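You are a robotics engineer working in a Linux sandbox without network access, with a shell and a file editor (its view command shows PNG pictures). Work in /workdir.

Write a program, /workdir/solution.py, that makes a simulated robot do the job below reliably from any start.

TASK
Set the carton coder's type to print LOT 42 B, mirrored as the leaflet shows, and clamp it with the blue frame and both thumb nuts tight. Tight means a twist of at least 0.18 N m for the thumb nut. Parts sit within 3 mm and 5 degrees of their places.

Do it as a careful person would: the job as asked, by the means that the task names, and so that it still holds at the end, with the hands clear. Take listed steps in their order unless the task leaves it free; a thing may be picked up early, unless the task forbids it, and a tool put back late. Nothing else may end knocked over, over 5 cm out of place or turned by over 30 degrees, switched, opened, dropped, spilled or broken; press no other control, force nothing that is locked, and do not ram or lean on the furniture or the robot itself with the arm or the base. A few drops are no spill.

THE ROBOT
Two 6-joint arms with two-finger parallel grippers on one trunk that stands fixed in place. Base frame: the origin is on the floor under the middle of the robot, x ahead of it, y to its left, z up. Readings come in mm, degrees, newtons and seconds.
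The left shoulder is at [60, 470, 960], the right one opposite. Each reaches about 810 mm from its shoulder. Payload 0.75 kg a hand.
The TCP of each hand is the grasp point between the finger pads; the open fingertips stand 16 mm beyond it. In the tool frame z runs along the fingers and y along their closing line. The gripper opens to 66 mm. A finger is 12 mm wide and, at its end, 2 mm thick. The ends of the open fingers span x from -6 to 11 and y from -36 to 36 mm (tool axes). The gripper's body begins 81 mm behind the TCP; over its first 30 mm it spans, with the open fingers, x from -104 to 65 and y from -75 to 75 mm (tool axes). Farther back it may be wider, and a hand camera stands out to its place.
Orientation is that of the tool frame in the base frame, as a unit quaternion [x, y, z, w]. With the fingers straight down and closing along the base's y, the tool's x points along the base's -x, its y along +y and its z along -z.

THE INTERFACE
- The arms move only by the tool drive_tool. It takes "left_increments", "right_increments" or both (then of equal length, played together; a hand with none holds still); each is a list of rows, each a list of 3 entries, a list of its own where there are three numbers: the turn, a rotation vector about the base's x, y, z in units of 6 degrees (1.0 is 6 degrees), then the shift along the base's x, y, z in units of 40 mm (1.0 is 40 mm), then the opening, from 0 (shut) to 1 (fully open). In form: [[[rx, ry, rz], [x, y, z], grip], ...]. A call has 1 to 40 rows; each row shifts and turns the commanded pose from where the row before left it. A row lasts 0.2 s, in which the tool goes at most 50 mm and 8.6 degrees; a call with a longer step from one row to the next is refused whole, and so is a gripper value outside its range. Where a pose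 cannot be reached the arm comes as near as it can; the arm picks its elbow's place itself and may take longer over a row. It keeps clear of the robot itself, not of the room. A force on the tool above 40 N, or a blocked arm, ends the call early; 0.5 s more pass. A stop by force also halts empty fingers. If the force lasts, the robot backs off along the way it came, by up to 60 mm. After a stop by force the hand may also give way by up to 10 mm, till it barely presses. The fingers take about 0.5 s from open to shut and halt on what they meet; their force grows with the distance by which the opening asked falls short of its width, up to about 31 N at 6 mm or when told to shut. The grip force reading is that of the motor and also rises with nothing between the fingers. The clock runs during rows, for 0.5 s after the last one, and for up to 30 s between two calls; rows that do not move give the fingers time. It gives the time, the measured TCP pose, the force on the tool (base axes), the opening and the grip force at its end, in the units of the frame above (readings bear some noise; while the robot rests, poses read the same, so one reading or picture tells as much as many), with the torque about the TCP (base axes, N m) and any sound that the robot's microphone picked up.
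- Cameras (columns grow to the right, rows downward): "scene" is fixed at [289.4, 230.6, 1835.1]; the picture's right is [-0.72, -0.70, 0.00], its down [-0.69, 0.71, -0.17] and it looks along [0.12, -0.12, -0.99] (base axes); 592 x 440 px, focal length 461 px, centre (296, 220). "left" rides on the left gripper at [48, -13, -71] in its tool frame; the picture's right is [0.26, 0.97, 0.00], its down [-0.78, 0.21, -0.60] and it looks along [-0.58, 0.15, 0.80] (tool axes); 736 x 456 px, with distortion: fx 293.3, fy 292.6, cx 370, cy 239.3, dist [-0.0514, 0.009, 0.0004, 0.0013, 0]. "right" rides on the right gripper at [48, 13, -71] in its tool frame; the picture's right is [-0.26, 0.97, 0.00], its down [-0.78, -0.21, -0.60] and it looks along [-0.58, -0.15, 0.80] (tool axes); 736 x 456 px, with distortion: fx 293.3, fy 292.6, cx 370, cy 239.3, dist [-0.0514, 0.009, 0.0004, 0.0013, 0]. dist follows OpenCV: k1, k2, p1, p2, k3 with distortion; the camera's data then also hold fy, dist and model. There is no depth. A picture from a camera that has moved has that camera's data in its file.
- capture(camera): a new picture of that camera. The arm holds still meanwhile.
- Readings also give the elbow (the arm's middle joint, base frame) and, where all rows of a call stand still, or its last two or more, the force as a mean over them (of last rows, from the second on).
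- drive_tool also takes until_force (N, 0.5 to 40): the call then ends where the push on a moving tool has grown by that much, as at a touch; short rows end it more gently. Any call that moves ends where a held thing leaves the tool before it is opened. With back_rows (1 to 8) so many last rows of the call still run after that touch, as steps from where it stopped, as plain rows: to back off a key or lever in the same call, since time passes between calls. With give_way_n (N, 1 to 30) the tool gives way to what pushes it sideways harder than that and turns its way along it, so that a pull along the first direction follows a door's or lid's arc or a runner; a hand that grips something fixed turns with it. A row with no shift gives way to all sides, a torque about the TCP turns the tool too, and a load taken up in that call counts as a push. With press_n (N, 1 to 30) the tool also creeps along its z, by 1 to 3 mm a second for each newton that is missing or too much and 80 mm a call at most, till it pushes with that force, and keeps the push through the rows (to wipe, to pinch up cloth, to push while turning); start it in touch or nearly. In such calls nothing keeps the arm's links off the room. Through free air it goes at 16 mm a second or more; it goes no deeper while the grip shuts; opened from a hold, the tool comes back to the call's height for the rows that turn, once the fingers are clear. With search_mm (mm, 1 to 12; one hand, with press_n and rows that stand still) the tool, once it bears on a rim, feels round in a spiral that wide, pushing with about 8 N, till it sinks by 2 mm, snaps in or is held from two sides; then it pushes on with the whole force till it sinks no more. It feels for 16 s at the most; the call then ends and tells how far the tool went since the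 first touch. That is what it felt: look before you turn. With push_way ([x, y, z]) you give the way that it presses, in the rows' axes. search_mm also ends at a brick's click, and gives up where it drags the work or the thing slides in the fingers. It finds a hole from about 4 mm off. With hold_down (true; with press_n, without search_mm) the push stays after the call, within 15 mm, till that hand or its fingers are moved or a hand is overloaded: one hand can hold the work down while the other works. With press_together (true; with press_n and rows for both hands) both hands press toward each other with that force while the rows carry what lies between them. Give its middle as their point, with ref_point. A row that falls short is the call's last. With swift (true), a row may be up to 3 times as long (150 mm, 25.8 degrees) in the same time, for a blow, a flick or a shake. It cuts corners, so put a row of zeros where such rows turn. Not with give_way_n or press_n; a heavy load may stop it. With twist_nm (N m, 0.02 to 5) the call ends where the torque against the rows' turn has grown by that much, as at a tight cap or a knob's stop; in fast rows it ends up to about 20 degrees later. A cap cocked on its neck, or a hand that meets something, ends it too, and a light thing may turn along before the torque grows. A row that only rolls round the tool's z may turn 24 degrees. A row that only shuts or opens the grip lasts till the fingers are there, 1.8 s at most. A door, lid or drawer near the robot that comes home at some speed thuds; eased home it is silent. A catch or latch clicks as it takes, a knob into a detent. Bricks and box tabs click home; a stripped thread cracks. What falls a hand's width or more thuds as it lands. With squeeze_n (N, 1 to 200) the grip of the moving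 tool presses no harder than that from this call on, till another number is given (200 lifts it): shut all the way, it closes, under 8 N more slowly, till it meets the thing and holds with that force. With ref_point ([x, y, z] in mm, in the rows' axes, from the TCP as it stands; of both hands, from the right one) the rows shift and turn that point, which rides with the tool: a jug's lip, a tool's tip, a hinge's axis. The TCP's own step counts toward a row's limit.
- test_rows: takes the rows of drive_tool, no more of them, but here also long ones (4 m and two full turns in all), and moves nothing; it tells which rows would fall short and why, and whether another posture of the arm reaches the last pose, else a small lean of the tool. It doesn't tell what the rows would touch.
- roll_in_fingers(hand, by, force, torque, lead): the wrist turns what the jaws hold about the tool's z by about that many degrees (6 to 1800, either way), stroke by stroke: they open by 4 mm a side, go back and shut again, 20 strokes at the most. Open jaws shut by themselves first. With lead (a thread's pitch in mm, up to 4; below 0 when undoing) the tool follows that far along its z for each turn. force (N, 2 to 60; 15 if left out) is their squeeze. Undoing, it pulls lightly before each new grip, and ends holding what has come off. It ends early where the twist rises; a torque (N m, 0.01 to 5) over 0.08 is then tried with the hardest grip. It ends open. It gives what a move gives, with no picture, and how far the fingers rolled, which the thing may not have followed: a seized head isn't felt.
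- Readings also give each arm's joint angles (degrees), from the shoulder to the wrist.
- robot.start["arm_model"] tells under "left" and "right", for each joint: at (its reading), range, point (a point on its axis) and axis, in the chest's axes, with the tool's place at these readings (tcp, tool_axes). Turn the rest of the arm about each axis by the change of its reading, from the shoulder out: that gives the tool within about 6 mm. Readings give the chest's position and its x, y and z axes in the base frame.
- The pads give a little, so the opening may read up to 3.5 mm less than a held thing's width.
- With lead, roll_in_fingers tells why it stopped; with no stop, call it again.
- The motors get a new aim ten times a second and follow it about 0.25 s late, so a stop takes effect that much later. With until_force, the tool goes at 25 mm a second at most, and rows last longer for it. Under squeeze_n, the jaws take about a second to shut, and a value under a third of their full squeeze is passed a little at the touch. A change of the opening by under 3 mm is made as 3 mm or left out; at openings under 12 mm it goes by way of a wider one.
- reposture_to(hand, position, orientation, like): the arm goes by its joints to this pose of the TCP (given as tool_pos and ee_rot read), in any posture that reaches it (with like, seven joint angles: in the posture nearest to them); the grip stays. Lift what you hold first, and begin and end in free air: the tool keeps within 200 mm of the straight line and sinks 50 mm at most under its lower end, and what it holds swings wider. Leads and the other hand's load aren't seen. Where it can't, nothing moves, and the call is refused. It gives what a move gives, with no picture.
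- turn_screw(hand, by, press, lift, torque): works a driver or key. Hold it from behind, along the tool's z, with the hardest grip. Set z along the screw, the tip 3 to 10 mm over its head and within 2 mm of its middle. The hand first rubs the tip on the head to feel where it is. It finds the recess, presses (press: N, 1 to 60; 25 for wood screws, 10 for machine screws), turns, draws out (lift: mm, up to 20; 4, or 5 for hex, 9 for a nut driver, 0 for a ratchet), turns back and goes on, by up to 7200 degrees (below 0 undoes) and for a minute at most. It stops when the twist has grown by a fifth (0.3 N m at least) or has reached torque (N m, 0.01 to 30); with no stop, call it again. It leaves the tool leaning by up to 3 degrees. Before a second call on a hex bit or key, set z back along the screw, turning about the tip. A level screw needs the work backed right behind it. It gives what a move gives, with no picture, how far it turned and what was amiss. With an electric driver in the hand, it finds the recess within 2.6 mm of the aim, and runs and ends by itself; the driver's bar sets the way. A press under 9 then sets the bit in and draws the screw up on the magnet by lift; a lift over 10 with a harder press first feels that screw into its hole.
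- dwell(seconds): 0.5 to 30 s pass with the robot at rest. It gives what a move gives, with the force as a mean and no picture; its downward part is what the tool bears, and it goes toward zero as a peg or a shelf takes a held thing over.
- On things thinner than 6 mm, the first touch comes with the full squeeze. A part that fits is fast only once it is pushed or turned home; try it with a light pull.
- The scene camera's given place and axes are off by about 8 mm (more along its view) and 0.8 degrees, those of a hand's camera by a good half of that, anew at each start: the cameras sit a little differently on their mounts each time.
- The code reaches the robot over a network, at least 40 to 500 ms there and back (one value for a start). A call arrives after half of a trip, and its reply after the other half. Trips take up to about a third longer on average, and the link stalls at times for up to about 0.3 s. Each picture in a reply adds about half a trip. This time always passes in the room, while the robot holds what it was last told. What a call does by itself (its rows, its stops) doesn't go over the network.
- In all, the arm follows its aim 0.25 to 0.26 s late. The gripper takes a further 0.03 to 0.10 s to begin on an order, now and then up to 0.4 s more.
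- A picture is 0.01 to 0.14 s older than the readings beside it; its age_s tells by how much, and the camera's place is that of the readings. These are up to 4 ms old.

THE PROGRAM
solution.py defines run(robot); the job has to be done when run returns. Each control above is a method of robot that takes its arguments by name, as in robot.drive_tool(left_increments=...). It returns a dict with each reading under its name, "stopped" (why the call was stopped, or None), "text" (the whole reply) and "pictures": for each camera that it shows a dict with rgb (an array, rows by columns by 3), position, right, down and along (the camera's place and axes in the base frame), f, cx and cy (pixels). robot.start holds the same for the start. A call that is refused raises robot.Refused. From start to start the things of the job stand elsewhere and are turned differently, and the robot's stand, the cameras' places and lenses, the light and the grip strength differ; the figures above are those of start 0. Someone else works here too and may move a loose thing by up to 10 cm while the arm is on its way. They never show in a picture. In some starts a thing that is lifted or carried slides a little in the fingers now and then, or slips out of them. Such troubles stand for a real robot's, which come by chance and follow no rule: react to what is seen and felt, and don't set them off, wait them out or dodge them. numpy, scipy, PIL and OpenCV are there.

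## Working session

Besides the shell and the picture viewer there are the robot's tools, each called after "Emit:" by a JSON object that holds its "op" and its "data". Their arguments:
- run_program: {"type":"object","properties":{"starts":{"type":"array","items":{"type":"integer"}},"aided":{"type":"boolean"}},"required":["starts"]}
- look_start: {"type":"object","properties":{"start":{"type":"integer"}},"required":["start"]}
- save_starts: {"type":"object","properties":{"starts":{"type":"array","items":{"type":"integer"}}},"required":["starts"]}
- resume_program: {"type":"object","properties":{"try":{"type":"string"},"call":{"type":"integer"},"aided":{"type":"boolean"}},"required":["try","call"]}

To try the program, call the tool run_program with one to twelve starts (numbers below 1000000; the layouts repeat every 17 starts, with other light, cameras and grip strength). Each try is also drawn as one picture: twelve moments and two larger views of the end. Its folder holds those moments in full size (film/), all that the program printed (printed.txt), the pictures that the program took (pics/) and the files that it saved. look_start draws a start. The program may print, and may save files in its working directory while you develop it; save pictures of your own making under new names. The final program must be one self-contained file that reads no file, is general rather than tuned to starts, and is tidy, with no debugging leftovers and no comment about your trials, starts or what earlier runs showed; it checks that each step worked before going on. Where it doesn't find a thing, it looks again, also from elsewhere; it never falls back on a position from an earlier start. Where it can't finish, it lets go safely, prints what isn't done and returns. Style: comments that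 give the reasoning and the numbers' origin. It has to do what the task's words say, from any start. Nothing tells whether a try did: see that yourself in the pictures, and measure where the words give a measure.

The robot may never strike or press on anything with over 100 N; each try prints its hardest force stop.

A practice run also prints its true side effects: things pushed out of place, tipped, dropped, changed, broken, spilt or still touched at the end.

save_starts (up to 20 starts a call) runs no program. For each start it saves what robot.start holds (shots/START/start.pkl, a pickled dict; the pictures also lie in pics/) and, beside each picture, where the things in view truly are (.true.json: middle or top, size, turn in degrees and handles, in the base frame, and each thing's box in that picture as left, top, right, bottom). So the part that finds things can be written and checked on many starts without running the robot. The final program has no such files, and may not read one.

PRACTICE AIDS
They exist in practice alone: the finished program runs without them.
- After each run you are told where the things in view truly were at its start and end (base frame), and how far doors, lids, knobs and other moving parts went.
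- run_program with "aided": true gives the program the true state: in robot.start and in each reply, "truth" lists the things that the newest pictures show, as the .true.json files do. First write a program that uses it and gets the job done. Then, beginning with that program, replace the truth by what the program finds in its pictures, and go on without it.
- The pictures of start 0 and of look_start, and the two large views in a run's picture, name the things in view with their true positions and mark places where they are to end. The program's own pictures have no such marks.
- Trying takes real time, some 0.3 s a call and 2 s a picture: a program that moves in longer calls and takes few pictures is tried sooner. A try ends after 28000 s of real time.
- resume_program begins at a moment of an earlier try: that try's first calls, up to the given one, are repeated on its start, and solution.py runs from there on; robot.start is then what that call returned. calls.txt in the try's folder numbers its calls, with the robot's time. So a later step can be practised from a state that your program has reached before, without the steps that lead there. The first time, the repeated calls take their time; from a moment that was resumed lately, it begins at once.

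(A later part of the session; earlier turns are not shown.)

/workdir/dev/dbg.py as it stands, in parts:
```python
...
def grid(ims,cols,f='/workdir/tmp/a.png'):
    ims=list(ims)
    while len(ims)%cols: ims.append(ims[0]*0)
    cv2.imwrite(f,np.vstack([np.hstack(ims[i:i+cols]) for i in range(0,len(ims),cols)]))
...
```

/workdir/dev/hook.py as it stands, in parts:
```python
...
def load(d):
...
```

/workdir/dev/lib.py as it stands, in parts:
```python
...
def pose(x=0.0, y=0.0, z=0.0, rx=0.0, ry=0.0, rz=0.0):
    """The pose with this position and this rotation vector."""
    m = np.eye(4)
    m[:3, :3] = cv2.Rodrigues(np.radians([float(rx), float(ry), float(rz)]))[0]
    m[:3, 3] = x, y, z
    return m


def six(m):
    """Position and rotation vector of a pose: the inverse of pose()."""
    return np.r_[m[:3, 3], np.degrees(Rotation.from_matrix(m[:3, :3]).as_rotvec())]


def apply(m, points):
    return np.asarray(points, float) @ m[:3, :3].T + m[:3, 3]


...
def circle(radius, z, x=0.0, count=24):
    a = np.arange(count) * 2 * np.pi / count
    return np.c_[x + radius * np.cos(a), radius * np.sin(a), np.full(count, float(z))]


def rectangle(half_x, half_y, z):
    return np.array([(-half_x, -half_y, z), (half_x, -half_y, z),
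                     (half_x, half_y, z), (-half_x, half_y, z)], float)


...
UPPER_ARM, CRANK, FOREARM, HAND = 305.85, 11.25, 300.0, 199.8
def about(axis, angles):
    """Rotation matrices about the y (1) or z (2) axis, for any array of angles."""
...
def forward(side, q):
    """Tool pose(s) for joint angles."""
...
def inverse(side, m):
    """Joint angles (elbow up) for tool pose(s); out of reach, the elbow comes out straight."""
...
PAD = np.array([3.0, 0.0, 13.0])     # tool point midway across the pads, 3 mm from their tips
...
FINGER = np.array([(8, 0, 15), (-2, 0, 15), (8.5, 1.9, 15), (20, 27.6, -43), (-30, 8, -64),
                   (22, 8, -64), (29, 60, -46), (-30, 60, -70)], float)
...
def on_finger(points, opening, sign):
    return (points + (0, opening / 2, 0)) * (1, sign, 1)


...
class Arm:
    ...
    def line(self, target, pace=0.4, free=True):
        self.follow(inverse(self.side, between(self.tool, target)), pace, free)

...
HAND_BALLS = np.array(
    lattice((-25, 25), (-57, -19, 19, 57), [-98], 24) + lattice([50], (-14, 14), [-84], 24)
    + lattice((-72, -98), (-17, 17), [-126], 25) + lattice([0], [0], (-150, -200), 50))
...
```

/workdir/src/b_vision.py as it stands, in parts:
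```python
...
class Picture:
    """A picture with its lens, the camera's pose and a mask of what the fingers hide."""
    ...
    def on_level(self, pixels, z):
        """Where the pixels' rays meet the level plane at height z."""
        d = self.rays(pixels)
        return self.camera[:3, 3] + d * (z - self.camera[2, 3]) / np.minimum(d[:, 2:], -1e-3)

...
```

View /workdir/runs/019_start3/film.png

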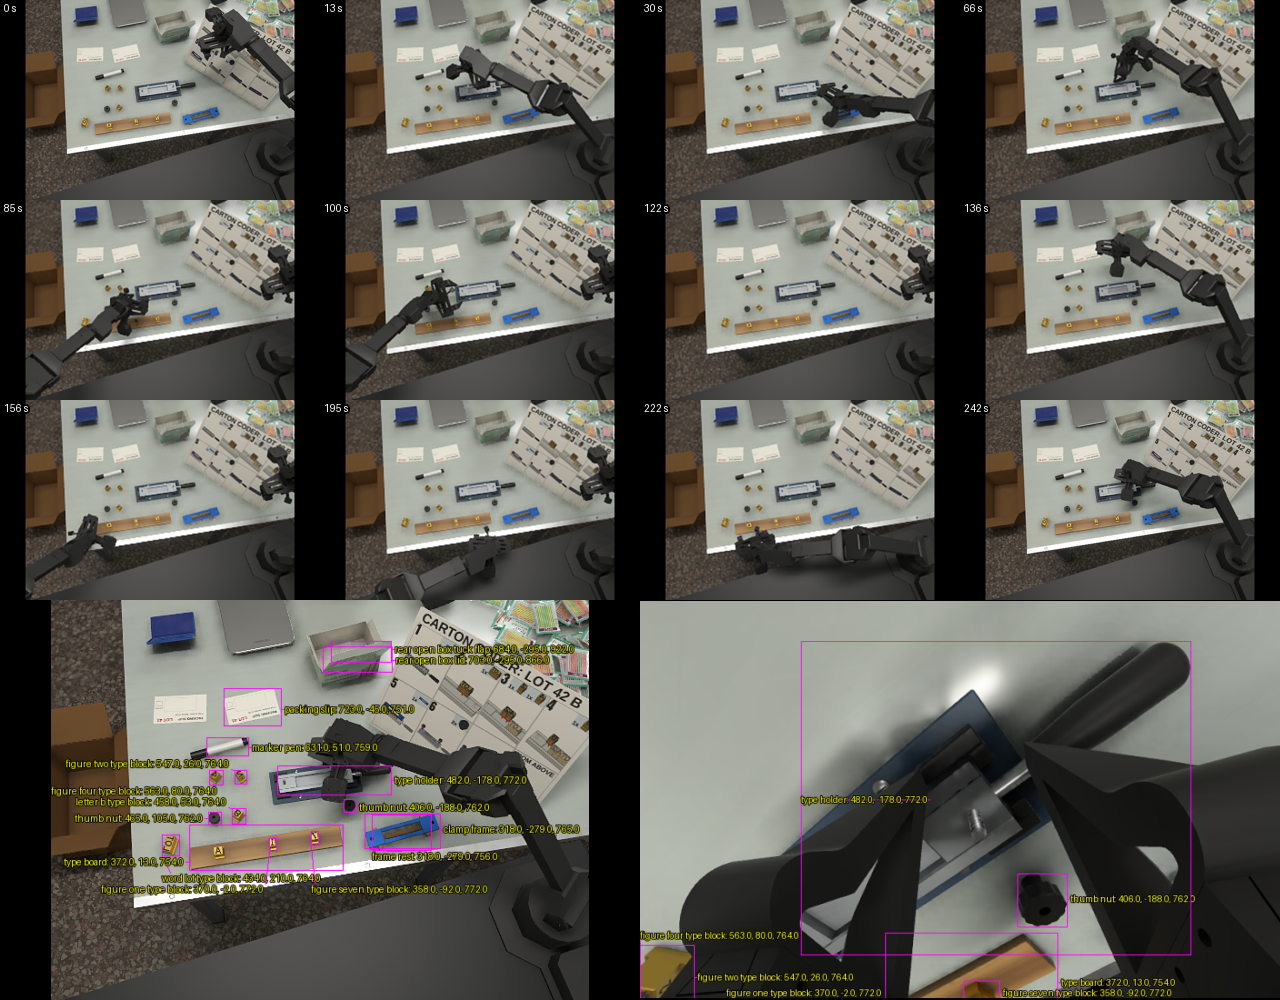

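```bash
cd /workdir && cat > dev/calls.py <<'EOF'
import sys;sys.path.insert(0,'/workdir/dev')
import hook,glob,numpy as np
d=sorted(glob.glob('/workdir/runs/*'+sys.argv[1]))[-1];a,b=int(sys.argv[2]),int(sys.argv[3])
for n,(name,k,r) in enumerate(hook.load(d)):
    if n>b: break
    if n<a or name=='capture': continue
    if isinstance(r,str): print(n,name,r);continue
    h=k.get('hand') or ('left' if 'left_increments' in k else 'right');rows=k.get(h+'_increments',[])
    print(n,name[:5],h[0],'t',r['time'],len(rows),(sum(np.array(x[1]) for x in rows)*40).round(1) if rows else '',r[h+'_tool_pos'],np.delete(r[h+'_joint angles'],2),r[h+'_ft_force'],r[h+'_grip_width'])
EOF
python3 dev/calls.py 019_start3 96 103; python3 dev/calls.py 019_start0 50 104
python3 - <<'EOF'
import sys;sys.path.insert(0,'/workdir/dev')
import hook
last=None
for n,(name,k,r) in enumerate(hook.load('/workdir/runs/019_start0')):
    for t in r.get('truth',[]):
        if 'seven' in t['name'] and (t['centre'],t['yaw'])!=last: last=(t['centre'],t['yaw']);print(n,name,last)
EOF
```

```text
96 drive r t 223.5 10 [-49.9   8.4  -5.1] [332.0, 99.0, 799.9] [ 72.8  55.2  58.1 -36.6  50.3 -86.4] [4.7, 8.3, 0.2] 65.9
98 drive r t 228.9 16 [ 154.7 -340.5    5.7] [471.5, -234.9, 801.6] [  35.2   43.3   75.7  -13.6   73.2 -109.7] [7.1, 5.0, -3.3] 65.9
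100 drive r t 233.4 19 [-13.   14.9 -20. ] [474.7, -238.8, 788.1] [  34.2   43.    78.8  -13.1   67.7 -110.3] [14.7, 2.1, -2.7] 39.4
101 drive r t 237.8 19 [-9.5  8.7  4.2] [473.4, -236.2, 791.7] [  34.4   41.5   80.5  -12.9   65.7 -110.5] [19.4, 2.5, -2.9] 39.5
102 drive r t 240.8 18 [-9.4  7.9  4.1] [493.0, -239.5, 787.2] [  32.8   45.2   74.5  -12.7   68.7 -103.3] [-7.2, -4.8, 1.9] 42.2
103 repos r t 241.7 0  [491.5, -210.9, 791.2] [  35.5   43.7   76.1  -12.8   63.4 -109.1] [9.0, 2.1, -1.9] 42.6
51 drive r t 113.3 31 [-335.  -466.7  122.6] [255.0, -463.9, 1054.7] [  1.  -34.  121.7   0.8  88.4   1. ] [4.4, -0.1, 1.7] 65.9
52 drive l t 119.9 30 [ 357.9 -153.4 -141.5] [592.0, 326.0, 900.5] [  24.3   25.8   96.2  -52.9   33.6 -127.2] [-4.1, 2.1, 1.5] 65.9
54 drive l t 123.3 8 [-109.5  -94.5  -74.2] [482.9, 232.1, 828.1] [  40.6   32.2   94.8  -37.6   51.1 -130. ] [-3.2, 3.6, 1.5] 65.9
56 drive l t 125.9 9 [50.7 37.3  3.5] [529.8, 264.3, 830.4] [  29.6   33.8   87.8  -20.7   48.9 -116.7] [-6.3, 4.7, 2.0] 65.9
58 drive l t 131.7 13 [-219.6 -294.6  -11.9] [316.0, -23.8, 820.7] [  61.2   35.2   89.5    7.8   29.4 -147.5] [-1.1, 3.9, 3.3] 65.9
60 drive l t 133.9 7 [ -6.8 -41.4  19.1] [310.1, -65.5, 835.3] [  70.2   48.2   59.7  -17.9   61.3 -120.9] [-3.5, 12.4, 0.6] 65.9
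62 drive l t 141.4 8 [122.5  76.5  -0.6] [425.4, 6.9, 822.7] [  52.3   40.1   80.2   -3.5   32.2 -128.1] [5.7, -8.7, -2.7] 65.9
64 drive l t 147.5 12 [-11.6 333.3   5.8] [416.5, 336.2, 842.3] [  31.7   21.   108.7  -25.3   59.1 -151.8] [3.8, -2.9, -3.6] 65.9
66 drive l t 149.9 8 [ 8.5 27.9  0.7] [425.7, 363.3, 843.1] [  16.4   17.9  110.    -0.2   53.5 -162.4] [3.8, -2.1, -1.7] 65.9
68 drive l t 157.2 10 [ -43.7 -234.9   -5. ] [382.9, 138.6, 840.1] [  45.6   31.4   87.6    0.3   63.  -152.8] [-5.1, 6.9, 0.7] 65.9
70 drive l t 159.3 7 [-10.3 -34.1  -2.3] [372.8, 102.1, 837.8] [  56.8   44.3   67.6  -17.6   84.1 -137.8] [-5.2, 9.8, 1.1] 65.9
72 drive l t 165.5 11 [230.9 139.5  -7. ] [601.2, 233.0, 827.5] [  33.1   57.9   45.1  -30.    77.4 -134.6] [-7.5, 3.7, 1.0] 65.9
74 drive l t 167.7 7 [34.4 49.9 14.1] [633.3, 283.6, 828.9] [  22.5   50.9   55.6  -15.5   61.6 -129.9] [10.8, -4.9, -3.2] 65.9
76 drive l t 170.6 9 [  -4.2 -146.7   -8.1] [632.8, 143.9, 831.2] [  39.6   57.6   51.2  -46.1   52.5 -127.1] [-8.7, 8.0, 2.0] 65.9
78 drive l t 174.1 13 [-345.2  -96.    10.3] [292.7, 48.2, 838.6] [  69.    42.2   71.4  -19.6   80.2 -143.8] [4.0, -9.8, -2.5] 65.9
80 drive l t 176.4 8 [22.4 24.3  4.1] [308.6, 69.2, 844.4] [  58.1   32.1   85.4    0.2   63.8 -140.8] [4.7, -8.1, -1.2] 65.9
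82 drive l t 178.9 7 [-13.7  55.2 -16.6] [300.7, 123.8, 837.9] [  62.6   34.1   86.6  -16.2   77.  -129.8] [1.3, -0.9, 1.7] 65.9
84 drive l t 182.6 10 [ 190.1 -120.1   -1.8] [484.2, 2.2, 828.5] [  58.    54.6   55.4  -41.9   56.7 -101. ] [-6.6, 11.0, 2.6] 65.9
86 drive l t 185.5 8 [-105.4 -104.5   -0.3] [386.3, -95.4, 826.4] [  68.8   56.6   51.6  -39.1   52.6 -110.5] [-4.4, 12.7, 1.1] 65.9
88 drive l t 187.7 7 [-52.5  -5.9 -15.2] [341.5, -100.1, 814.3] [  75.7   61.5   46.7  -47.2   64.1 -114.7] [-1.1, 9.8, 2.4] 65.9
90 drive l t 192.2 18 [ -0.6 372.5  18.4] [332.3, 264.1, 834.6] [ 44.5  28.6 100.2 -12.9  79.4 -64.6] [4.9, -5.4, -4.6] 65.9
92 drive l t 194.9 10 [-0.8 57.9 -0.5] [330.9, 321.3, 835.4] [ 29.   26.1 104.8  -0.3  80.2 -45.6] [5.8, -3.8, -3.3] 65.9
94 drive l t 197.2 6 [ 27.5  68.7 -11.3] [359.7, 388.5, 829.1] [ 18.6  26.9 105.1  -5.3  78.9 -53.8] [-2.8, -0.2, 1.7] 65.9
96 drive l t 199.6 8 [-6.6 35.2 14.5] [351.7, 423.8, 840.9] [  1.2  16.4 117.1  12.7  67.  -64.6] [7.7, -1.6, -1.9] 65.9
98 drive l t 205.4 21 [  96.3 -176.1  -27.2] [449.6, 254.4, 815.2] [ 39.6  22.9 118.4 -63.2  27.6 -82.4] [-1.2, 0.9, 2.3] 65.9
100 drive l t 207.2 5 [  0.4  -5.4 -19. ] [453.4, 248.9, 797.9] [ 40.   26.1 118.6 -73.9  25.7 -71.3] [1.6, -0.2, 3.3] 38.9
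101 drive l t 208.8 5 [-1.9  2.2 -0.7] [450.3, 249.9, 796.1] [ 40.3  26.2 118.7 -72.7  26.2 -71.4] [0.9, -0.3, 0.9] 38.9
102 drive l t 210.5 6 [  1.8  -4.  -16.3] [449.5, 246.5, 778.0] [ 40.6  29.2 118.7 -80.   25.3 -64.1] [0.3, 0.8, 2.6] 38.9
103 drive l t 212.1 5 [ 7.3  4.2 10.1] [451.3, 249.3, 779.0] [ 40.3  29.  118.7 -79.6  25.5 -64.5] [1.5, -1.8, -5.0] 38.9
104 drive l t 213.3 2 [0. 0. 0.] [451.5, 249.8, 779.4] [ 40.3  29.  118.7 -79.6  25.7 -64.5] [2.8, -2.3, 0.1] 24.4
0 start ([390.0, 33.0, 772.0], -91.0)
90 drive_tool ([389.0, 49.0, 772.0], -35.0)
```

```bash
cd /workdir && python3 - <<'EOF'
import sys;sys.path.insert(0,'/workdir/dev')
import hook
from dbg import *
for run in ['019_start3','019_start0']:
  cmd={}
  for n,(name,k,r) in enumerate(hook.load('/workdir/runs/'+run)):
    if name=='reposture_to':
        m=pose(*k['position']);m[:3,:3]=Rotation.from_quat(k['orientation']).as_matrix();cmd[k['hand']]=m
    if name=='drive_tool':
        h='left' if 'left_increments' in k else 'right'
        for a,b,g in k[h+'_increments']:
            m=cmd[h];m[:3,:3]=pose(0,0,0,*np.array(a)*6)[:3,:3]@m[:3,:3];m[:3,3]+=np.array(b)*40
            if run=='019_start0' and n==90:
                F=np.vstack([apply(m,on_finger(FINGER[:3],66,s)) for s in(-1,1)]);B=apply(m,HAND_BALLS[:,:3]);i=(B[:,2]-HAND_BALLS[:,3]).argmin();print('   ',m[:3,3],F[F[:,2].argmin()],B[i]-(0,0,HAND_BALLS[i,3]),inverse(h,m).round())
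        e=cmd[h][:3,3]-r[h+'_tool_pos']
        if norm(e)>16: print(run,n,h,e,r[h+'_tool_pos'],len(k[h+'_increments']),[l for l in r['text'].split('\n') if not l.startswith(('left_','right_','chest','time'))],[x for x in r if not x.startswith(('left_','right_','chest'))])
EOF
```

```text
019_start3 18 right [ 3.85 -1.97 15.98] [444.9, -202.6, 890.2] 40 ["right joints allow a turn about the tool's z of: [340.0, 0.0]"] ['stopped', 'text', 'time', "right joints allow a turn about the tool's z of", 'truth', 'pictures']
019_start3 27 left [-0.2  -6.33 16.04] [451.3, -56.3, 922.5] 20 ["left joints allow a turn about the tool's z of: [280.0, -60.0]"] ['stopped', 'text', 'time', "left joints allow a turn about the tool's z of", 'truth', 'pictures']
019_start3 31 left [ 0.06 -5.47 25.32] [424.4, -44.1, 877.1] 40 ["left joints allow a turn about the tool's z of: [30.0, -320.0]"] ['stopped', 'text', 'time', "left joints allow a turn about the tool's z of", 'truth', 'pictures']
019_start3 32 left [ 0.16 -5.47 25.32] [424.3, -44.1, 877.1] 1 ["left joints allow a turn about the tool's z of: [30.0, -320.0]"] ['stopped', 'text', 'time', "left joints allow a turn about the tool's z of", 'truth', 'pictures']
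019_start3 36 left [ 5.59 -1.94 33.47] [471.7, -59.8, 900.0] 8 ["left joints allow a turn about the tool's z of: [10.0, -330.0]"] ['stopped', 'text', 'time', "left joints allow a turn about the tool's z of", 'truth', 'pictures']
019_start3 38 left [ 4.99 -0.95 24.13] [443.1, -37.3, 879.2] 40 ["left joints allow a turn about the tool's z of: [280.0, -60.0]"] ['stopped', 'text', 'time', "left joints allow a turn about the tool's z of", 'truth', 'pictures']
019_start3 39 left [ 4.67 -1.81 25.49] [443.3, -35.8, 877.6] 3 ["left joints allow a turn about the tool's z of: [280.0, -60.0]"] ['stopped', 'text', 'time', "left joints allow a turn about the tool's z of", 'truth', 'pictures']
019_start3 43 left [-1.1  -5.14 24.38] [395.7, -70.8, 879.9] 40 ["left joints allow a turn about the tool's z of: [80.0, -260.0]"] ['stopped', 'text', 'time', "left joints allow a turn about the tool's z of", 'truth', 'pictures']
019_start3 54 right [ 5.22 -2.83 16.05] [611.7, -64.4, 931.9] 15 ["right joints allow a turn about the tool's z of: [330.0, -10.0]"] ['stopped', 'text', 'time', "right joints allow a turn about the tool's z of", 'truth', 'pictures']
019_start3 56 right [ 3.54 -2.99 28.27] [600.1, -127.4, 917.0] 12 ["right joints allow a turn about the tool's z of: [300.0, -40.0]"] ['stopped', 'text', 'time', "right joints allow a turn about the tool's z of", 'truth', 'pictures']
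019_start3 60 right [-1.8   7.07 17.09] [390.1, 154.4, 808.3] 16 ["right joints allow a turn about the tool's z of: [300.0, -40.0]"] ['stopped', 'text', 'time', "right joints allow a turn about the tool's z of", 'truth', 'pictures']
019_start3 69 left [-1.15 -4.53 16.93] [356.5, 69.8, 833.4] 8 ["left joints allow a turn about the tool's z of: [70.0, -270.0]"] ['stopped', 'text', 'time', "left joints allow a turn about the tool's z of", 'truth', 'pictures']
019_start3 73 left [ 5.2  -1.94 20.29] [342.5, 3.4, 834.9] 7 ["left joints allow a turn about the tool's z of: [100.0, -240.0]"] ['stopped', 'text', 'time', "left joints allow a turn about the tool's z of", 'truth', 'pictures']
019_start3 79 left [-2.45 -6.1  23.  ] [237.7, -107.8, 839.2] 14 ["left joints allow a turn about the tool's z of: [60.0, -290.0]"] ['stopped', 'text', 'time', "left joints allow a turn about the tool's z of", 'truth', 'pictures']
019_start3 81 left [-11.89  -7.89   7.73] [210.5, -152.3, 829.5] 7 ["left joints allow a turn about the tool's z of: [0.0, -10.0]"] ['stopped', 'text', 'time', "left joints allow a turn about the tool's z of", 'truth', 'pictures']
019_start3 83 left [ 3.45 -4.55 20.22] [238.4, -30.0, 830.3] 8 ["left joints allow a turn about the tool's z of: [60.0, -280.0]"] ['stopped', 'text', 'time', "left joints allow a turn about the tool's z of", 'truth', 'pictures']
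019_start3 85 left [ 6.35 -7.18 27.82] [235.4, -149.5, 826.2] 10 ["left joints allow a turn about the tool's z of: [50.0, -300.0]"] ['stopped', 'text', 'time', "left joints allow a turn about the tool's z of", 'truth', 'pictures']
019_start3 94 right [-28.58  45.88  19.32] [331.1, 116.2, 811.2] 21 ["right hand out of reach, approached as far as the arm can: row 17 (row 17: the arm would meet the robot's body; short by 21.0 mm and 6.0 degrees)", "right joints allow a turn about the tool's z of: [250.0, 0.0]"] ['stopped', 'text', 'time', 'right hand out of reach, approached as far as the arm can', "right joints allow a turn about the tool's z of", 'truth', 'pictures']
019_start3 96 right [-79.42  71.47  25.52] [332.0, 99.0, 799.9] 10 ["right hand out of reach, approached as far as the arm can: row 3 (row 3: the arm would meet the robot's body; short by 8.0 mm and 5.0 degrees)", "right joints allow a turn about the tool's z of: [260.0, -80.0]"] ['stopped', 'text', 'time', 'right hand out of reach, approached as far as the arm can', "right joints allow a turn about the tool's z of", 'truth', 'pictures']
019_start3 98 right [-64.26  64.91  29.49] [471.5, -234.9, 801.6] 16 ["right joints allow a turn about the tool's z of: [280.0, -60.0]"] ['stopped', 'text', 'time', "right joints allow a turn about the tool's z of", 'truth', 'pictures']
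019_start3 100 right [-80.51  83.69  22.97] [474.7, -238.8, 788.1] 19 ["right joints allow a turn about the tool's z of: [280.0, -60.0]"] ['stopped', 'text', 'time', "right joints allow a turn about the tool's z of", 'truth', 'pictures']
019_start3 101 right [-88.75  89.82  23.53] [473.4, -236.2, 791.7] 19 ["right joints allow a turn about the tool's z of: [280.0, -60.0]"] ['stopped', 'text', 'time', "right joints allow a turn about the tool's z of", 'truth', 'pictures']
019_start3 102 right [-117.78  101.05   32.16] [493.0, -239.5, 787.2] 18 ["right joints allow a turn about the tool's z of: [270.0, -70.0]", 'stops so far: 1, the hardest at 40 N', 'stopped in row 13 (right hand): the force on the tool passed its limit at 40 N (the readings are from after the stop); the commanded pose is now the measured one'] ['stopped', 'text', 'time', "right joints allow a turn about the tool's z of", 'stops so far', 'stopped in row 13 (right hand)', 'truth', 'pictures']
019_start0 10 right [-1.34  4.57 19.17] [427.8, -35.8, 880.0] 40 ["right joints allow a turn about the tool's z of: [290.0, -50.0]"] ['stopped', 'text', 'time', "right joints allow a turn about the tool's z of", 'truth', 'pictures']
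019_start0 11 right [ 0.77  3.43 19.83] [421.2, -32.8, 878.4] 4 ["right joints allow a turn about the tool's z of: [300.0, -50.0]"] ['stopped', 'text', 'time', "right joints allow a turn about the tool's z of", 'truth', 'pictures']
019_start0 15 right [ 6.65  0.27 26.44] [532.8, -49.6, 902.5] 15 ["right joints allow a turn about the tool's z of: [320.0, -20.0]"] ['stopped', 'text', 'time', "right joints allow a turn about the tool's z of", 'truth', 'pictures']
019_start0 17 right [ 0.47  5.75 21.41] [485.2, -49.6, 906.0] 7 ["right joints allow a turn about the tool's z of: [310.0, -30.0]"] ['stopped', 'text', 'time', "right joints allow a turn about the tool's z of", 'truth', 'pictures']
019_start0 19 right [ 4.58 -0.67 20.35] [484.3, -95.1, 875.5] 40 ["right joints allow a turn about the tool's z of: [100.0, -250.0]"] ['stopped', 'text', 'time', "right joints allow a turn about the tool's z of", 'truth', 'pictures']
019_start0 21 right [-0.41  7.2  14.84] [453.7, 54.5, 885.2] 12 ["right joints allow a turn about the tool's z of: [50.0, -290.0]"] ['stopped', 'text', 'time', "right joints allow a turn about the tool's z of", 'truth', 'pictures']
019_start0 28 left [-1.59 -4.39 18.28] [441.2, 76.3, 876.3] 36 ["left joints allow a turn about the tool's z of: [90.0, -260.0]"] ['stopped', 'text', 'time', "left joints allow a turn about the tool's z of", 'truth', 'pictures']
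019_start0 32 left [ 4.58  1.08 21.44] [486.1, 76.8, 894.2] 13 ["left joints allow a turn about the tool's z of: [30.0, -320.0]"] ['stopped', 'text', 'time', "left joints allow a turn about the tool's z of", 'truth', 'pictures']
019_start0 36 left [ 4.7   1.77 19.51] [488.1, 106.5, 878.8] 39 ["left joints allow a turn about the tool's z of: [250.0, -100.0]"] ['stopped', 'text', 'time', "left joints allow a turn about the tool's z of", 'truth', 'pictures']
019_start0 49 right [ 6.07  0.46 16.93] [585.5, 1.2, 917.4] 28 ["right joints allow a turn about the tool's z of: [320.0, -20.0]"] ['stopped', 'text', 'time', "right joints allow a turn about the tool's z of", 'truth', 'pictures']
019_start0 62 left [ 7.   -2.36 23.72] [425.4, 6.9, 822.7] 8 ["left joints allow a turn about the tool's z of: [40.0, -300.0]"] ['stopped', 'text', 'time', "left joints allow a turn about the tool's z of", 'truth', 'pictures']
019_start0 74 left [ 7.21  2.59 23.94] [633.3, 283.6, 828.9] 7 ["left joints allow a turn about the tool's z of: [40.0, -300.0]"] ['stopped', 'text', 'time', "left joints allow a turn about the tool's z of", 'truth', 'pictures']
019_start0 78 left [-1.54 -4.73 16.39] [292.7, 48.2, 838.6] 13 ["left joints allow a turn about the tool's z of: [30.0, -320.0]"] ['stopped', 'text', 'time', "left joints allow a turn about the tool's z of", 'truth', 'pictures']
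019_start0 88 left [-9.38 -7.42 10.94] [341.5, -100.1, 814.3] 7 ["left joints allow a turn about the tool's z of: [60.0, 0.0]"] ['stopped', 'text', 'time', "left joints allow a turn about the tool's z of", 'truth', 'pictures']
    [347.24 -92.61 834.13] [ 345.66 -122.47  813.55] [191.3  -62.21 832.05] [-75.  58.  49.  47.  65. 113.]
    [360.16 -66.58 831.65] [360.96 -96.77 811.5 ] [203.04 -53.32 836.75] [-73.  56.  53.  44.  66. 109.]
    [370.75 -39.86 829.66] [374.09 -70.06 809.79] [214.59 -43.94 841.65] [-70.  54.  56.  42.  67. 106.]
    [379.01 -12.64 828.15] [384.99 -42.53 808.43] [225.97 -34.05 846.64] [-68.  52.  60.  39.  68. 102.]
    [384.95  14.85 827.15] [393.61 -14.37 807.43] [237.16 -23.58 851.63] [-66.  49.  64.  37.  69.  99.]
    [388.62  42.45 826.64] [399.94  14.25 806.78] [248.14 -12.49 856.56] [-64.  47.  68.  34.  70.  95.]
    [390.05  69.95 826.64] [403.96  43.15 806.5 ] [258.86  -0.73 861.33] [-62.  45.  71.  32.  72.  92.]
    [389.3   97.19 827.13] [405.67  72.13 806.59] [269.26  11.76 865.87] [-59.  42.  75.  29.  73.  88.]
    [386.44 123.99 828.12] [405.07 101.01 807.07] [366.95  29.27 868.37] [-57.  40.  79.  27.  74.  85.]
    [381.55 150.18 829.6 ] [402.2  129.61 807.95] [375.24  53.74 869.93] [-55.  38.  82.  24.  75.  81.]
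    [374.72 175.62 831.56] [397.1  157.75 809.24] [381.65  78.86 871.33] [-53.  36.  86.  22.  76.  78.]
    [366.05 200.15 833.99] [389.82 185.25 810.95] [386.1  104.47 872.6 ] [-51.  34.  90.  20.  77.  75.]
    [355.66 223.66 836.88] [380.44 211.92 813.09] [388.53 130.42 873.74] [-48.  31.  94.  17.  78.  71.]
    [343.65 246.   840.22] [369.04 237.61 815.67] [388.89 156.55 874.79] [-46.  29.  97.  15.  79.  68.]
    [335.72 258.8  842.44] [361.27 252.48 817.43] [388.09 172.25 875.39] [-45.  28.  99.  13.  80.  66.]
    [332.41 263.79 843.36] [357.98 258.31 818.18] [387.56 178.52 875.62] [-44.  27. 100.  13.  80.  65.]
    [331.57 265.02 843.6 ] [357.14 259.75 818.37] [387.41 180.09 875.68] [-44.  27. 100.  13.  80.  65.]
    [331.57 265.02 843.6 ] [357.14 259.75 818.37] [387.41 180.09 875.68] [-44.  27. 100.  13.  80.  65.]
```

```bash
cd /workdir && cat > tmp/lag0.py <<'EOF'
import sys;sys.path.insert(0,'/workdir/dev')
import hook
from dbg import *
D={}
for run in sys.argv[1:]:
  cmd={};side={}
  for n,(name,k,r) in enumerate(hook.load('/workdir/runs/'+run)):
    if name=='reposture_to':
        m=pose(*k['position']);m[:3,:3]=Rotation.from_quat(k['orientation']).as_matrix();cmd[k['hand']]=m;side[k['hand']]=[inverse(k['hand'],m)]
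    if name=='drive_tool':
        h='left' if 'left_increments' in k else 'right'
        if r['stopped'] or any('out of reach' in x for x in r): cmd[h]=None
        if cmd.get(h) is None: continue
        path=[]
        for a,b,g in k[h+'_increments']:
            m=cmd[h];m[:3,:3]=pose(0,0,0,*np.array(a)*6)[:3,:3]@m[:3,:3];m[:3,3]+=np.array(b)*40;path.append(inverse(h,m))
        q=np.array(r[h+'_joint angles'])[[0,1,3,4,5,6]]*([-1,1,1,-1,1,-1] if h=='left' else 1)
        mm=forward(h,q);mm[:3,3]=r[h+'_tool_pos'];q=inverse(h,mm)
        D.setdefault((run,h),[]).append((n,np.array(path),q))
pickle.dump(D,open('/workdir/tmp/lag.pkl','wb'))
EOF
python3 tmp/lag0.py 017_start5 017_start10 017_start23 019_start0 019_start3
cat > tmp/lag1.py <<'EOF'
import sys;sys.path.insert(0,'/workdir/dev')
from dbg import *
D=pickle.load(open('/workdir/tmp/lag.pkl','rb'))
def grav(q):
    b=about(1,q[1]+q[2]);t=b@about(2,q[3])@about(1,q[4]);z=t[:,2];m=np.cross(z,(0,0,-1))
    w4=m@b[:,2];w5=m@t[:,1];e=b[0,2]+.15*z[0];s=np.sin(np.radians(q[1]+CRANK))+.5*e
    return np.array([0,s,e,w4,w5,0])
ims=[]
for key,L in list(D.items())[4:]:
    for j in range(6):
        im=np.full((170,210,3),255,np.uint8);cv2.line(im,(0,85),(210,85),(200,200,200));cv2.rectangle(im,(0,0),(209,169),(0,0,0))
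        for y in(-2,-1,1,2):cv2.line(im,(0,85+y*28),(210,85+y*28),(235,235,235))
        for (n0,p0,q0),(n,p,q) in zip(L,L[1:]):
            d=q[j]-q0[j]
            if abs(d)<.5: continue
            dp=np.diff(np.r_[p0[-1,j],p[:,j]]);mono=dp[len(dp)//2:]
            if (mono*d<-.05).any(): continue
            x=grav(q)[j] if j not in(0,5) else (grav(q)[1] if j==0 else q[5]/150)
            cv2.circle(im,(int(105+x*65),int(85-(p[-1,j]-q[j])*28)),2,(0,0,255) if d>0 else (255,0,0),-1)
        cv2.putText(im,f'{key[0][4:]} {key[1][0]} j{j+1}',(2,12),0,.4,(0,0,0));ims.append(im)
grid(ims,6)
EOF
python3 tmp/lag1.py
```

```text
(no output)
```

View /workdir/tmp/a.png

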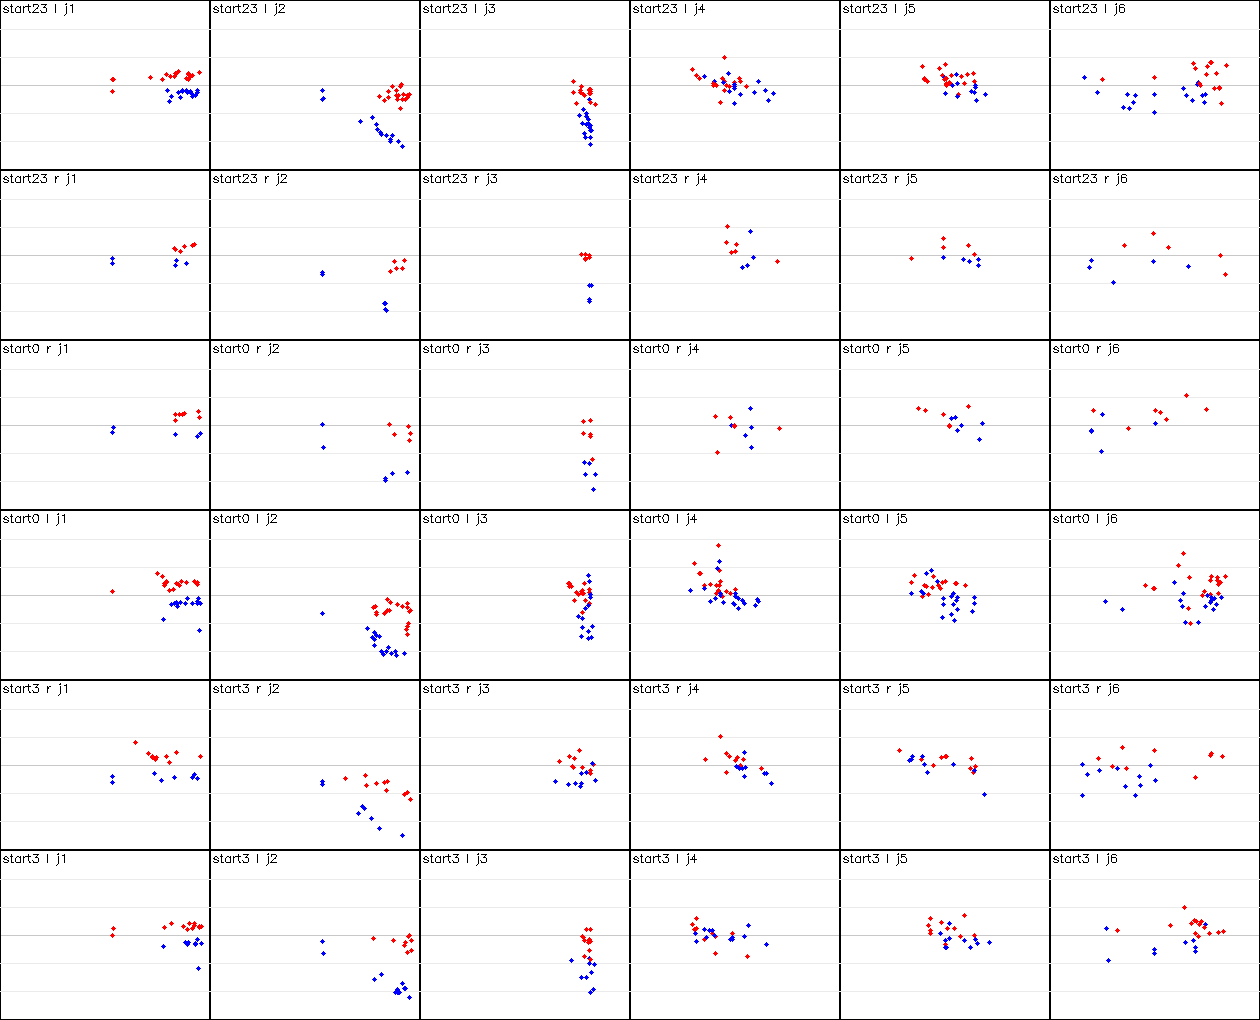

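```bash
cd /workdir && cat > tmp/lag2.py <<'EOF'
import sys;sys.path.insert(0,'/workdir/dev')
from dbg import *
D=pickle.load(open('/workdir/tmp/lag.pkl','rb'))
def grav(q):
    b=about(1,q[1]+q[2]);t=b@about(2,q[3])@about(1,q[4]);z=t[:,2];m=np.cross(z,(0,0,-1))
    w4=m@b[:,2];w5=m@t[:,1];e=b[0,2]+.25*z[0];s=.6*np.sin(np.radians(q[1]+CRANK))+.5*e
    return np.array([0,s,e,w4,w5,0])
def jac(h,q):
    m=forward(h,q+np.r_[np.eye(6)*.01,np.zeros((1,6))])@pose(*PAD)
    return np.array([np.r_[m[i,:3,3]-m[6,:3,3],six(m[i]@inv(m[6]))[3:]] for i in range(6)]).T/.01
R=[];P=[]
for (run,h),L in D.items():
    x=np.zeros((4,6));x[1]=[0,-1,-.5,-.5,-.5,0];x[2]=[.3,.2,.3,.15,.12,.33];x[3]=[0,.55,.1,0,0,0];x0=x.copy()
    for it in range(4):
        A=[];B=[];E=[]
        for (n0,p0,q0),(n,p,q) in zip(L,L[1:]):
            if norm(p[-1]-p[-2 if len(p)>1 else -1])>1e-6 or len(p)<4 or norm(p0[-1]-p[0])>15: continue
            u=q0.copy()
            for c in p:
                g=grav(c);c=c-x[0]-x[1]*g;f=x[2]+x[3]*abs(g);u=np.clip(u,c-f,c+f)
            s=(c-u)/f
            H=np.hstack([np.eye(6),np.diag(g),np.diag(s),np.diag(s*abs(g))]);J=jac(h,q)
            C=J@J.T*.07**2+np.diag([.5]*3+[.25]*3)**2;W=np.linalg.cholesky(inv(C)).T@J
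            A.append(W@H);B.append(W@(p[-1]-q));E.append(np.r_[J@(p[-1]-q-H@x.ravel()),q[2],q[4],J@(p[-2]-p[-3]),n])
        pr=np.diag(1/np.repeat([.15,.4,.15,.15],6))
        x=np.linalg.lstsq(np.vstack(A+[pr]),np.concatenate(B+[pr@x0.ravel()]),rcond=None)[0].reshape(4,6)
    E=np.array(E);R.append(E);P.append(x);print(run,h,len(E),E[:,:6].std(0))
P=np.array(P);print(P.mean(0),P.std(0),sep='\n');R=np.vstack(R)
print(R[np.argsort(-norm(R[:,:3],axis=1))[:14]]);print([np.corrcoef(R[:,i],R[:,8+i])[0,1].round(2) for i in range(6)])
EOF
python3 tmp/lag2.py
```

```text
017_start5 left 33 [0.52 0.48 0.64 0.15 0.14 0.15]
017_start5 right 9 [0.27 0.32 1.24 0.13 0.12 0.14]
017_start10 right 19 [0.68 0.59 0.59 0.14 0.16 0.22]
017_start10 left 25 [0.56 0.42 0.45 0.13 0.14 0.17]
017_start23 left 32 [0.58 0.78 0.69 0.12 0.16 0.18]
017_start23 right 10 [0.58 0.59 0.46 0.16 0.19 0.16]
019_start0 right 11 [1.12 0.9  0.88 0.16 0.13 0.21]
019_start0 left 38 [1.72 1.08 0.72 0.31 0.25 0.23]
019_start3 right 15 [0.47 0.78 0.71 0.15 0.11 0.13]
019_start3 left 20 [1.97 0.84 1.23 0.16 0.14 0.18]
[[ 0.    0.05 -0.02 -0.   -0.01  0.01]
 [ 0.   -1.42 -0.5  -0.5  -0.48 -0.  ]
 [ 0.34  0.1   0.35  0.1   0.07  0.28]
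 [ 0.    0.68  0.07 -0.04  0.01  0.  ]]
[[0.03 0.12 0.12 0.06 0.06 0.07]
 [0.   0.08 0.11 0.11 0.16 0.  ]
 [0.04 0.04 0.06 0.05 0.05 0.03]
 [0.   0.07 0.09 0.04 0.07 0.  ]]
[[ -7.94  -0.57  -4.25   0.42  -0.25  -0.57  48.14  61.73  -0.9   -0.9   -0.08  -0.2   -0.3   -0.07  81.  ]
 [ -7.36  -0.95  -2.07   0.76  -0.53  -0.45  46.63  64.16  -0.98  -0.1   -0.15   0.26  -0.16  -0.1   88.  ]
 [  3.07  -2.73   0.53  -0.36  -0.21   0.18  89.52  29.35  -1.9   -1.47   0.12  -0.14  -0.01  -0.27  58.  ]
 [ -3.36  -1.56  -0.91   0.61  -0.2   -0.18 118.57  25.7    0.02  -0.27  -0.86  -0.04  -0.06  -0.02 100.  ]
 [  1.57   2.52  -0.36   0.03  -0.2   -0.2   51.05  52.63  -0.29  -1.89   0.18   0.18  -0.23  -0.35  76.  ]
 [  2.03   1.04   1.79   0.05  -0.33   0.16  82.02  51.65  -1.11   1.4   -0.26  -0.05  -0.2    0.4   61.  ]
 [  0.02  -0.27  -2.83  -0.07   0.17   0.27  59.47  53.63   0.02  -0.15   0.09  -0.14  -0.09   0.41  37.  ]
 [  2.06  -1.72   0.2    0.12  -0.02  -0.12  87.57  63.05  -1.07  -1.98  -0.04   0.     0.    -0.18  68.  ]
 [  1.52  -1.79   1.01  -0.23   0.01  -0.38  98.61  20.54  -0.33   0.15  -0.07  -0.24  -0.16   0.34  11.  ]
 [  0.57  -1.45   1.98  -0.18  -0.24  -0.08  54.69  36.28  -0.5   -2.35   0.67  -0.31  -0.14   0.19  55.  ]
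 [ -2.36  -0.58  -0.51   0.19   0.48  -0.24 100.18  79.4   -0.91   1.24   0.27   0.07   0.08   0.41  90.  ]
 [  2.12   0.86   0.84  -0.12   0.04   0.07  48.11  67.61  -0.7   -2.17   0.25  -0.3   -0.22  -0.18  71.  ]
 [ -0.16  -2.22   0.96   0.18  -0.01  -0.    93.84  84.15  -2.11  -1.38   0.3   -0.34   0.22  -0.19  58.  ]
 [  1.43  -1.35   1.26  -0.1    0.     0.23  61.28  40.29   0.29  -1.19   0.7   -0.42   0.05  -0.05  85.  ]]
[np.float64(0.01), np.float64(0.06), np.float64(-0.02), np.float64(0.09), np.float64(0.1), np.float64(0.1)]
```

```bash
cd /workdir && python3 - <<'EOF'
import sys;sys.path.insert(0,'/workdir/dev')
import hook
from dbg import *
for run in ['017_start5','017_start10','017_start23','019_start3','019_start0']:
  for n,(name,k,r) in enumerate(hook.load('/workdir/runs/'+run)):
    if n==0 and run=='019_start3':
        p=Picture(r['pictures']['scene']);print(p.on_level([(130,400),(460,290),(300,343)],893))
    if name=='drive_tool':
        h='left' if 'left_increments' in k else 'right'
        q=np.array(r[h+'_joint angles'])[[0,1,3,4,5,6]]*([-1,1,1,-1,1,-1] if h=='left' else 1);m=forward(h,q)
        B=apply(m,HAND_BALLS[:,:3]);x=B[:,0]-HAND_BALLS[:,3];x[B[:,2]-HAND_BALLS[:,3]>920]=1e3;i=x.argmin()
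        if x[i]<215: print(run,n,h,x[i].round(),B[i],HAND_BALLS[i],r[h+" joints allow a turn about the tool's z of"],q[5],any('reach' in x for x in r))
EOF
```

```text
017_start5 31 right 214.0 [238.83  99.34 906.91] [ -98   17 -126   25] [240.0, -100.0] -67.2 False
017_start5 46 left 146.0 [170.84 -52.77 931.44] [ -98   17 -126   25] [30.0, -310.0] 139.9 False
017_start10 72 left 193.0 [216.8  157.38 925.94] [ 50  14 -84  24] [210.0, -140.0] -34.8 False
017_start10 78 left 211.0 [235.38 273.52 932.24] [-25  57 -98  24] [220.0, -120.0] -53.4 False
017_start23 60 left 164.0 [189.03 -46.36 910.24] [ -98   17 -126   25] [70.0, -280.0] 105.7 False
017_start23 64 left 145.0 [170.03  25.17 926.25] [ -98  -17 -126   25] [70.0, -270.0] 99.1 False
017_start23 90 left 83.0 [ 107.56 -101.21  869.58] [ -98   17 -126   25] [70.0, -270.0] 100.1 False
017_start23 92 left 128.0 [152.63 -85.5  904.63] [ -98   17 -126   25] [70.0, -270.0] 102.1 False
017_start23 96 left 69.0 [ 93.5  -69.62 905.18] [ -98  -17 -126   25] [110.0, -240.0] 65.7 False
[[ 173.39  237.75  893.  ]
 [ 185.31 -343.58  893.  ]
 [ 179.87  -52.39  893.  ]]
019_start3 52 right 105.0 [ 129.81 -199.45  939.54] [ -98   17 -126   25] [240.0, -110.0] -65.2 False
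019_start3 69 left 194.0 [218.86  38.43 910.63] [ -98  -17 -126   25] [70.0, -270.0] 102.3 False
019_start3 71 left 158.0 [ 182.92 -102.59  862.85] [ -98   17 -126   25] [80.0, -260.0] 89.9 False
019_start3 73 left 164.0 [188.98 -31.49 863.29] [ -98  -17 -126   25] [100.0, -240.0] 69.7 False
019_start3 79 left 77.0 [101.8  -77.95 919.33] [ -98   17 -126   25] [60.0, -290.0] 113.9 False
019_start3 81 left 33.0 [  57.5  -114.07  857.08] [ -98   17 -126   25] [0.0, -10.0] 94.1 False
019_start3 83 left 67.0 [ 92.23 -43.43 894.48] [ -98   17 -126   25] [60.0, -280.0] 107.9 False
019_start3 85 left 94.0 [118.77 -73.16 905.75] [ -98   17 -126   25] [50.0, -300.0] 126.3 False
019_start3 88 right 168.0 [ 192.41 -360.63  928.6 ] [ 25  57 -98  24] [180.0, -160.0] -9.8 False
019_start3 94 right 153.0 [177.96 115.52 857.7 ] [ -98  -17 -126   25] [250.0, 0.0] -80.6 True
019_start3 96 right 156.0 [181.07  99.04 853.9 ] [ -98  -17 -126   25] [260.0, -80.0] -86.4 True
019_start0 58 left 177.0 [201.94  45.79 909.68] [ -98   17 -126   25] [20.0, -320.0] 147.5 False
019_start0 60 left 152.0 [176.74 -40.69 920.69] [ -98   17 -126   25] [50.0, -290.0] 120.9 False
019_start0 78 left 194.0 [217.71  -8.83 906.48] [-25  57 -98  24] [30.0, -320.0] 143.8 False
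019_start0 86 left 208.0 [233.12 -64.35 862.16] [ -98   17 -126   25] [60.0, -280.0] 110.5 False
019_start0 88 left 152.0 [202.4  -89.19 957.14] [   0    0 -200   50] [60.0, 0.0] 114.7 False
```

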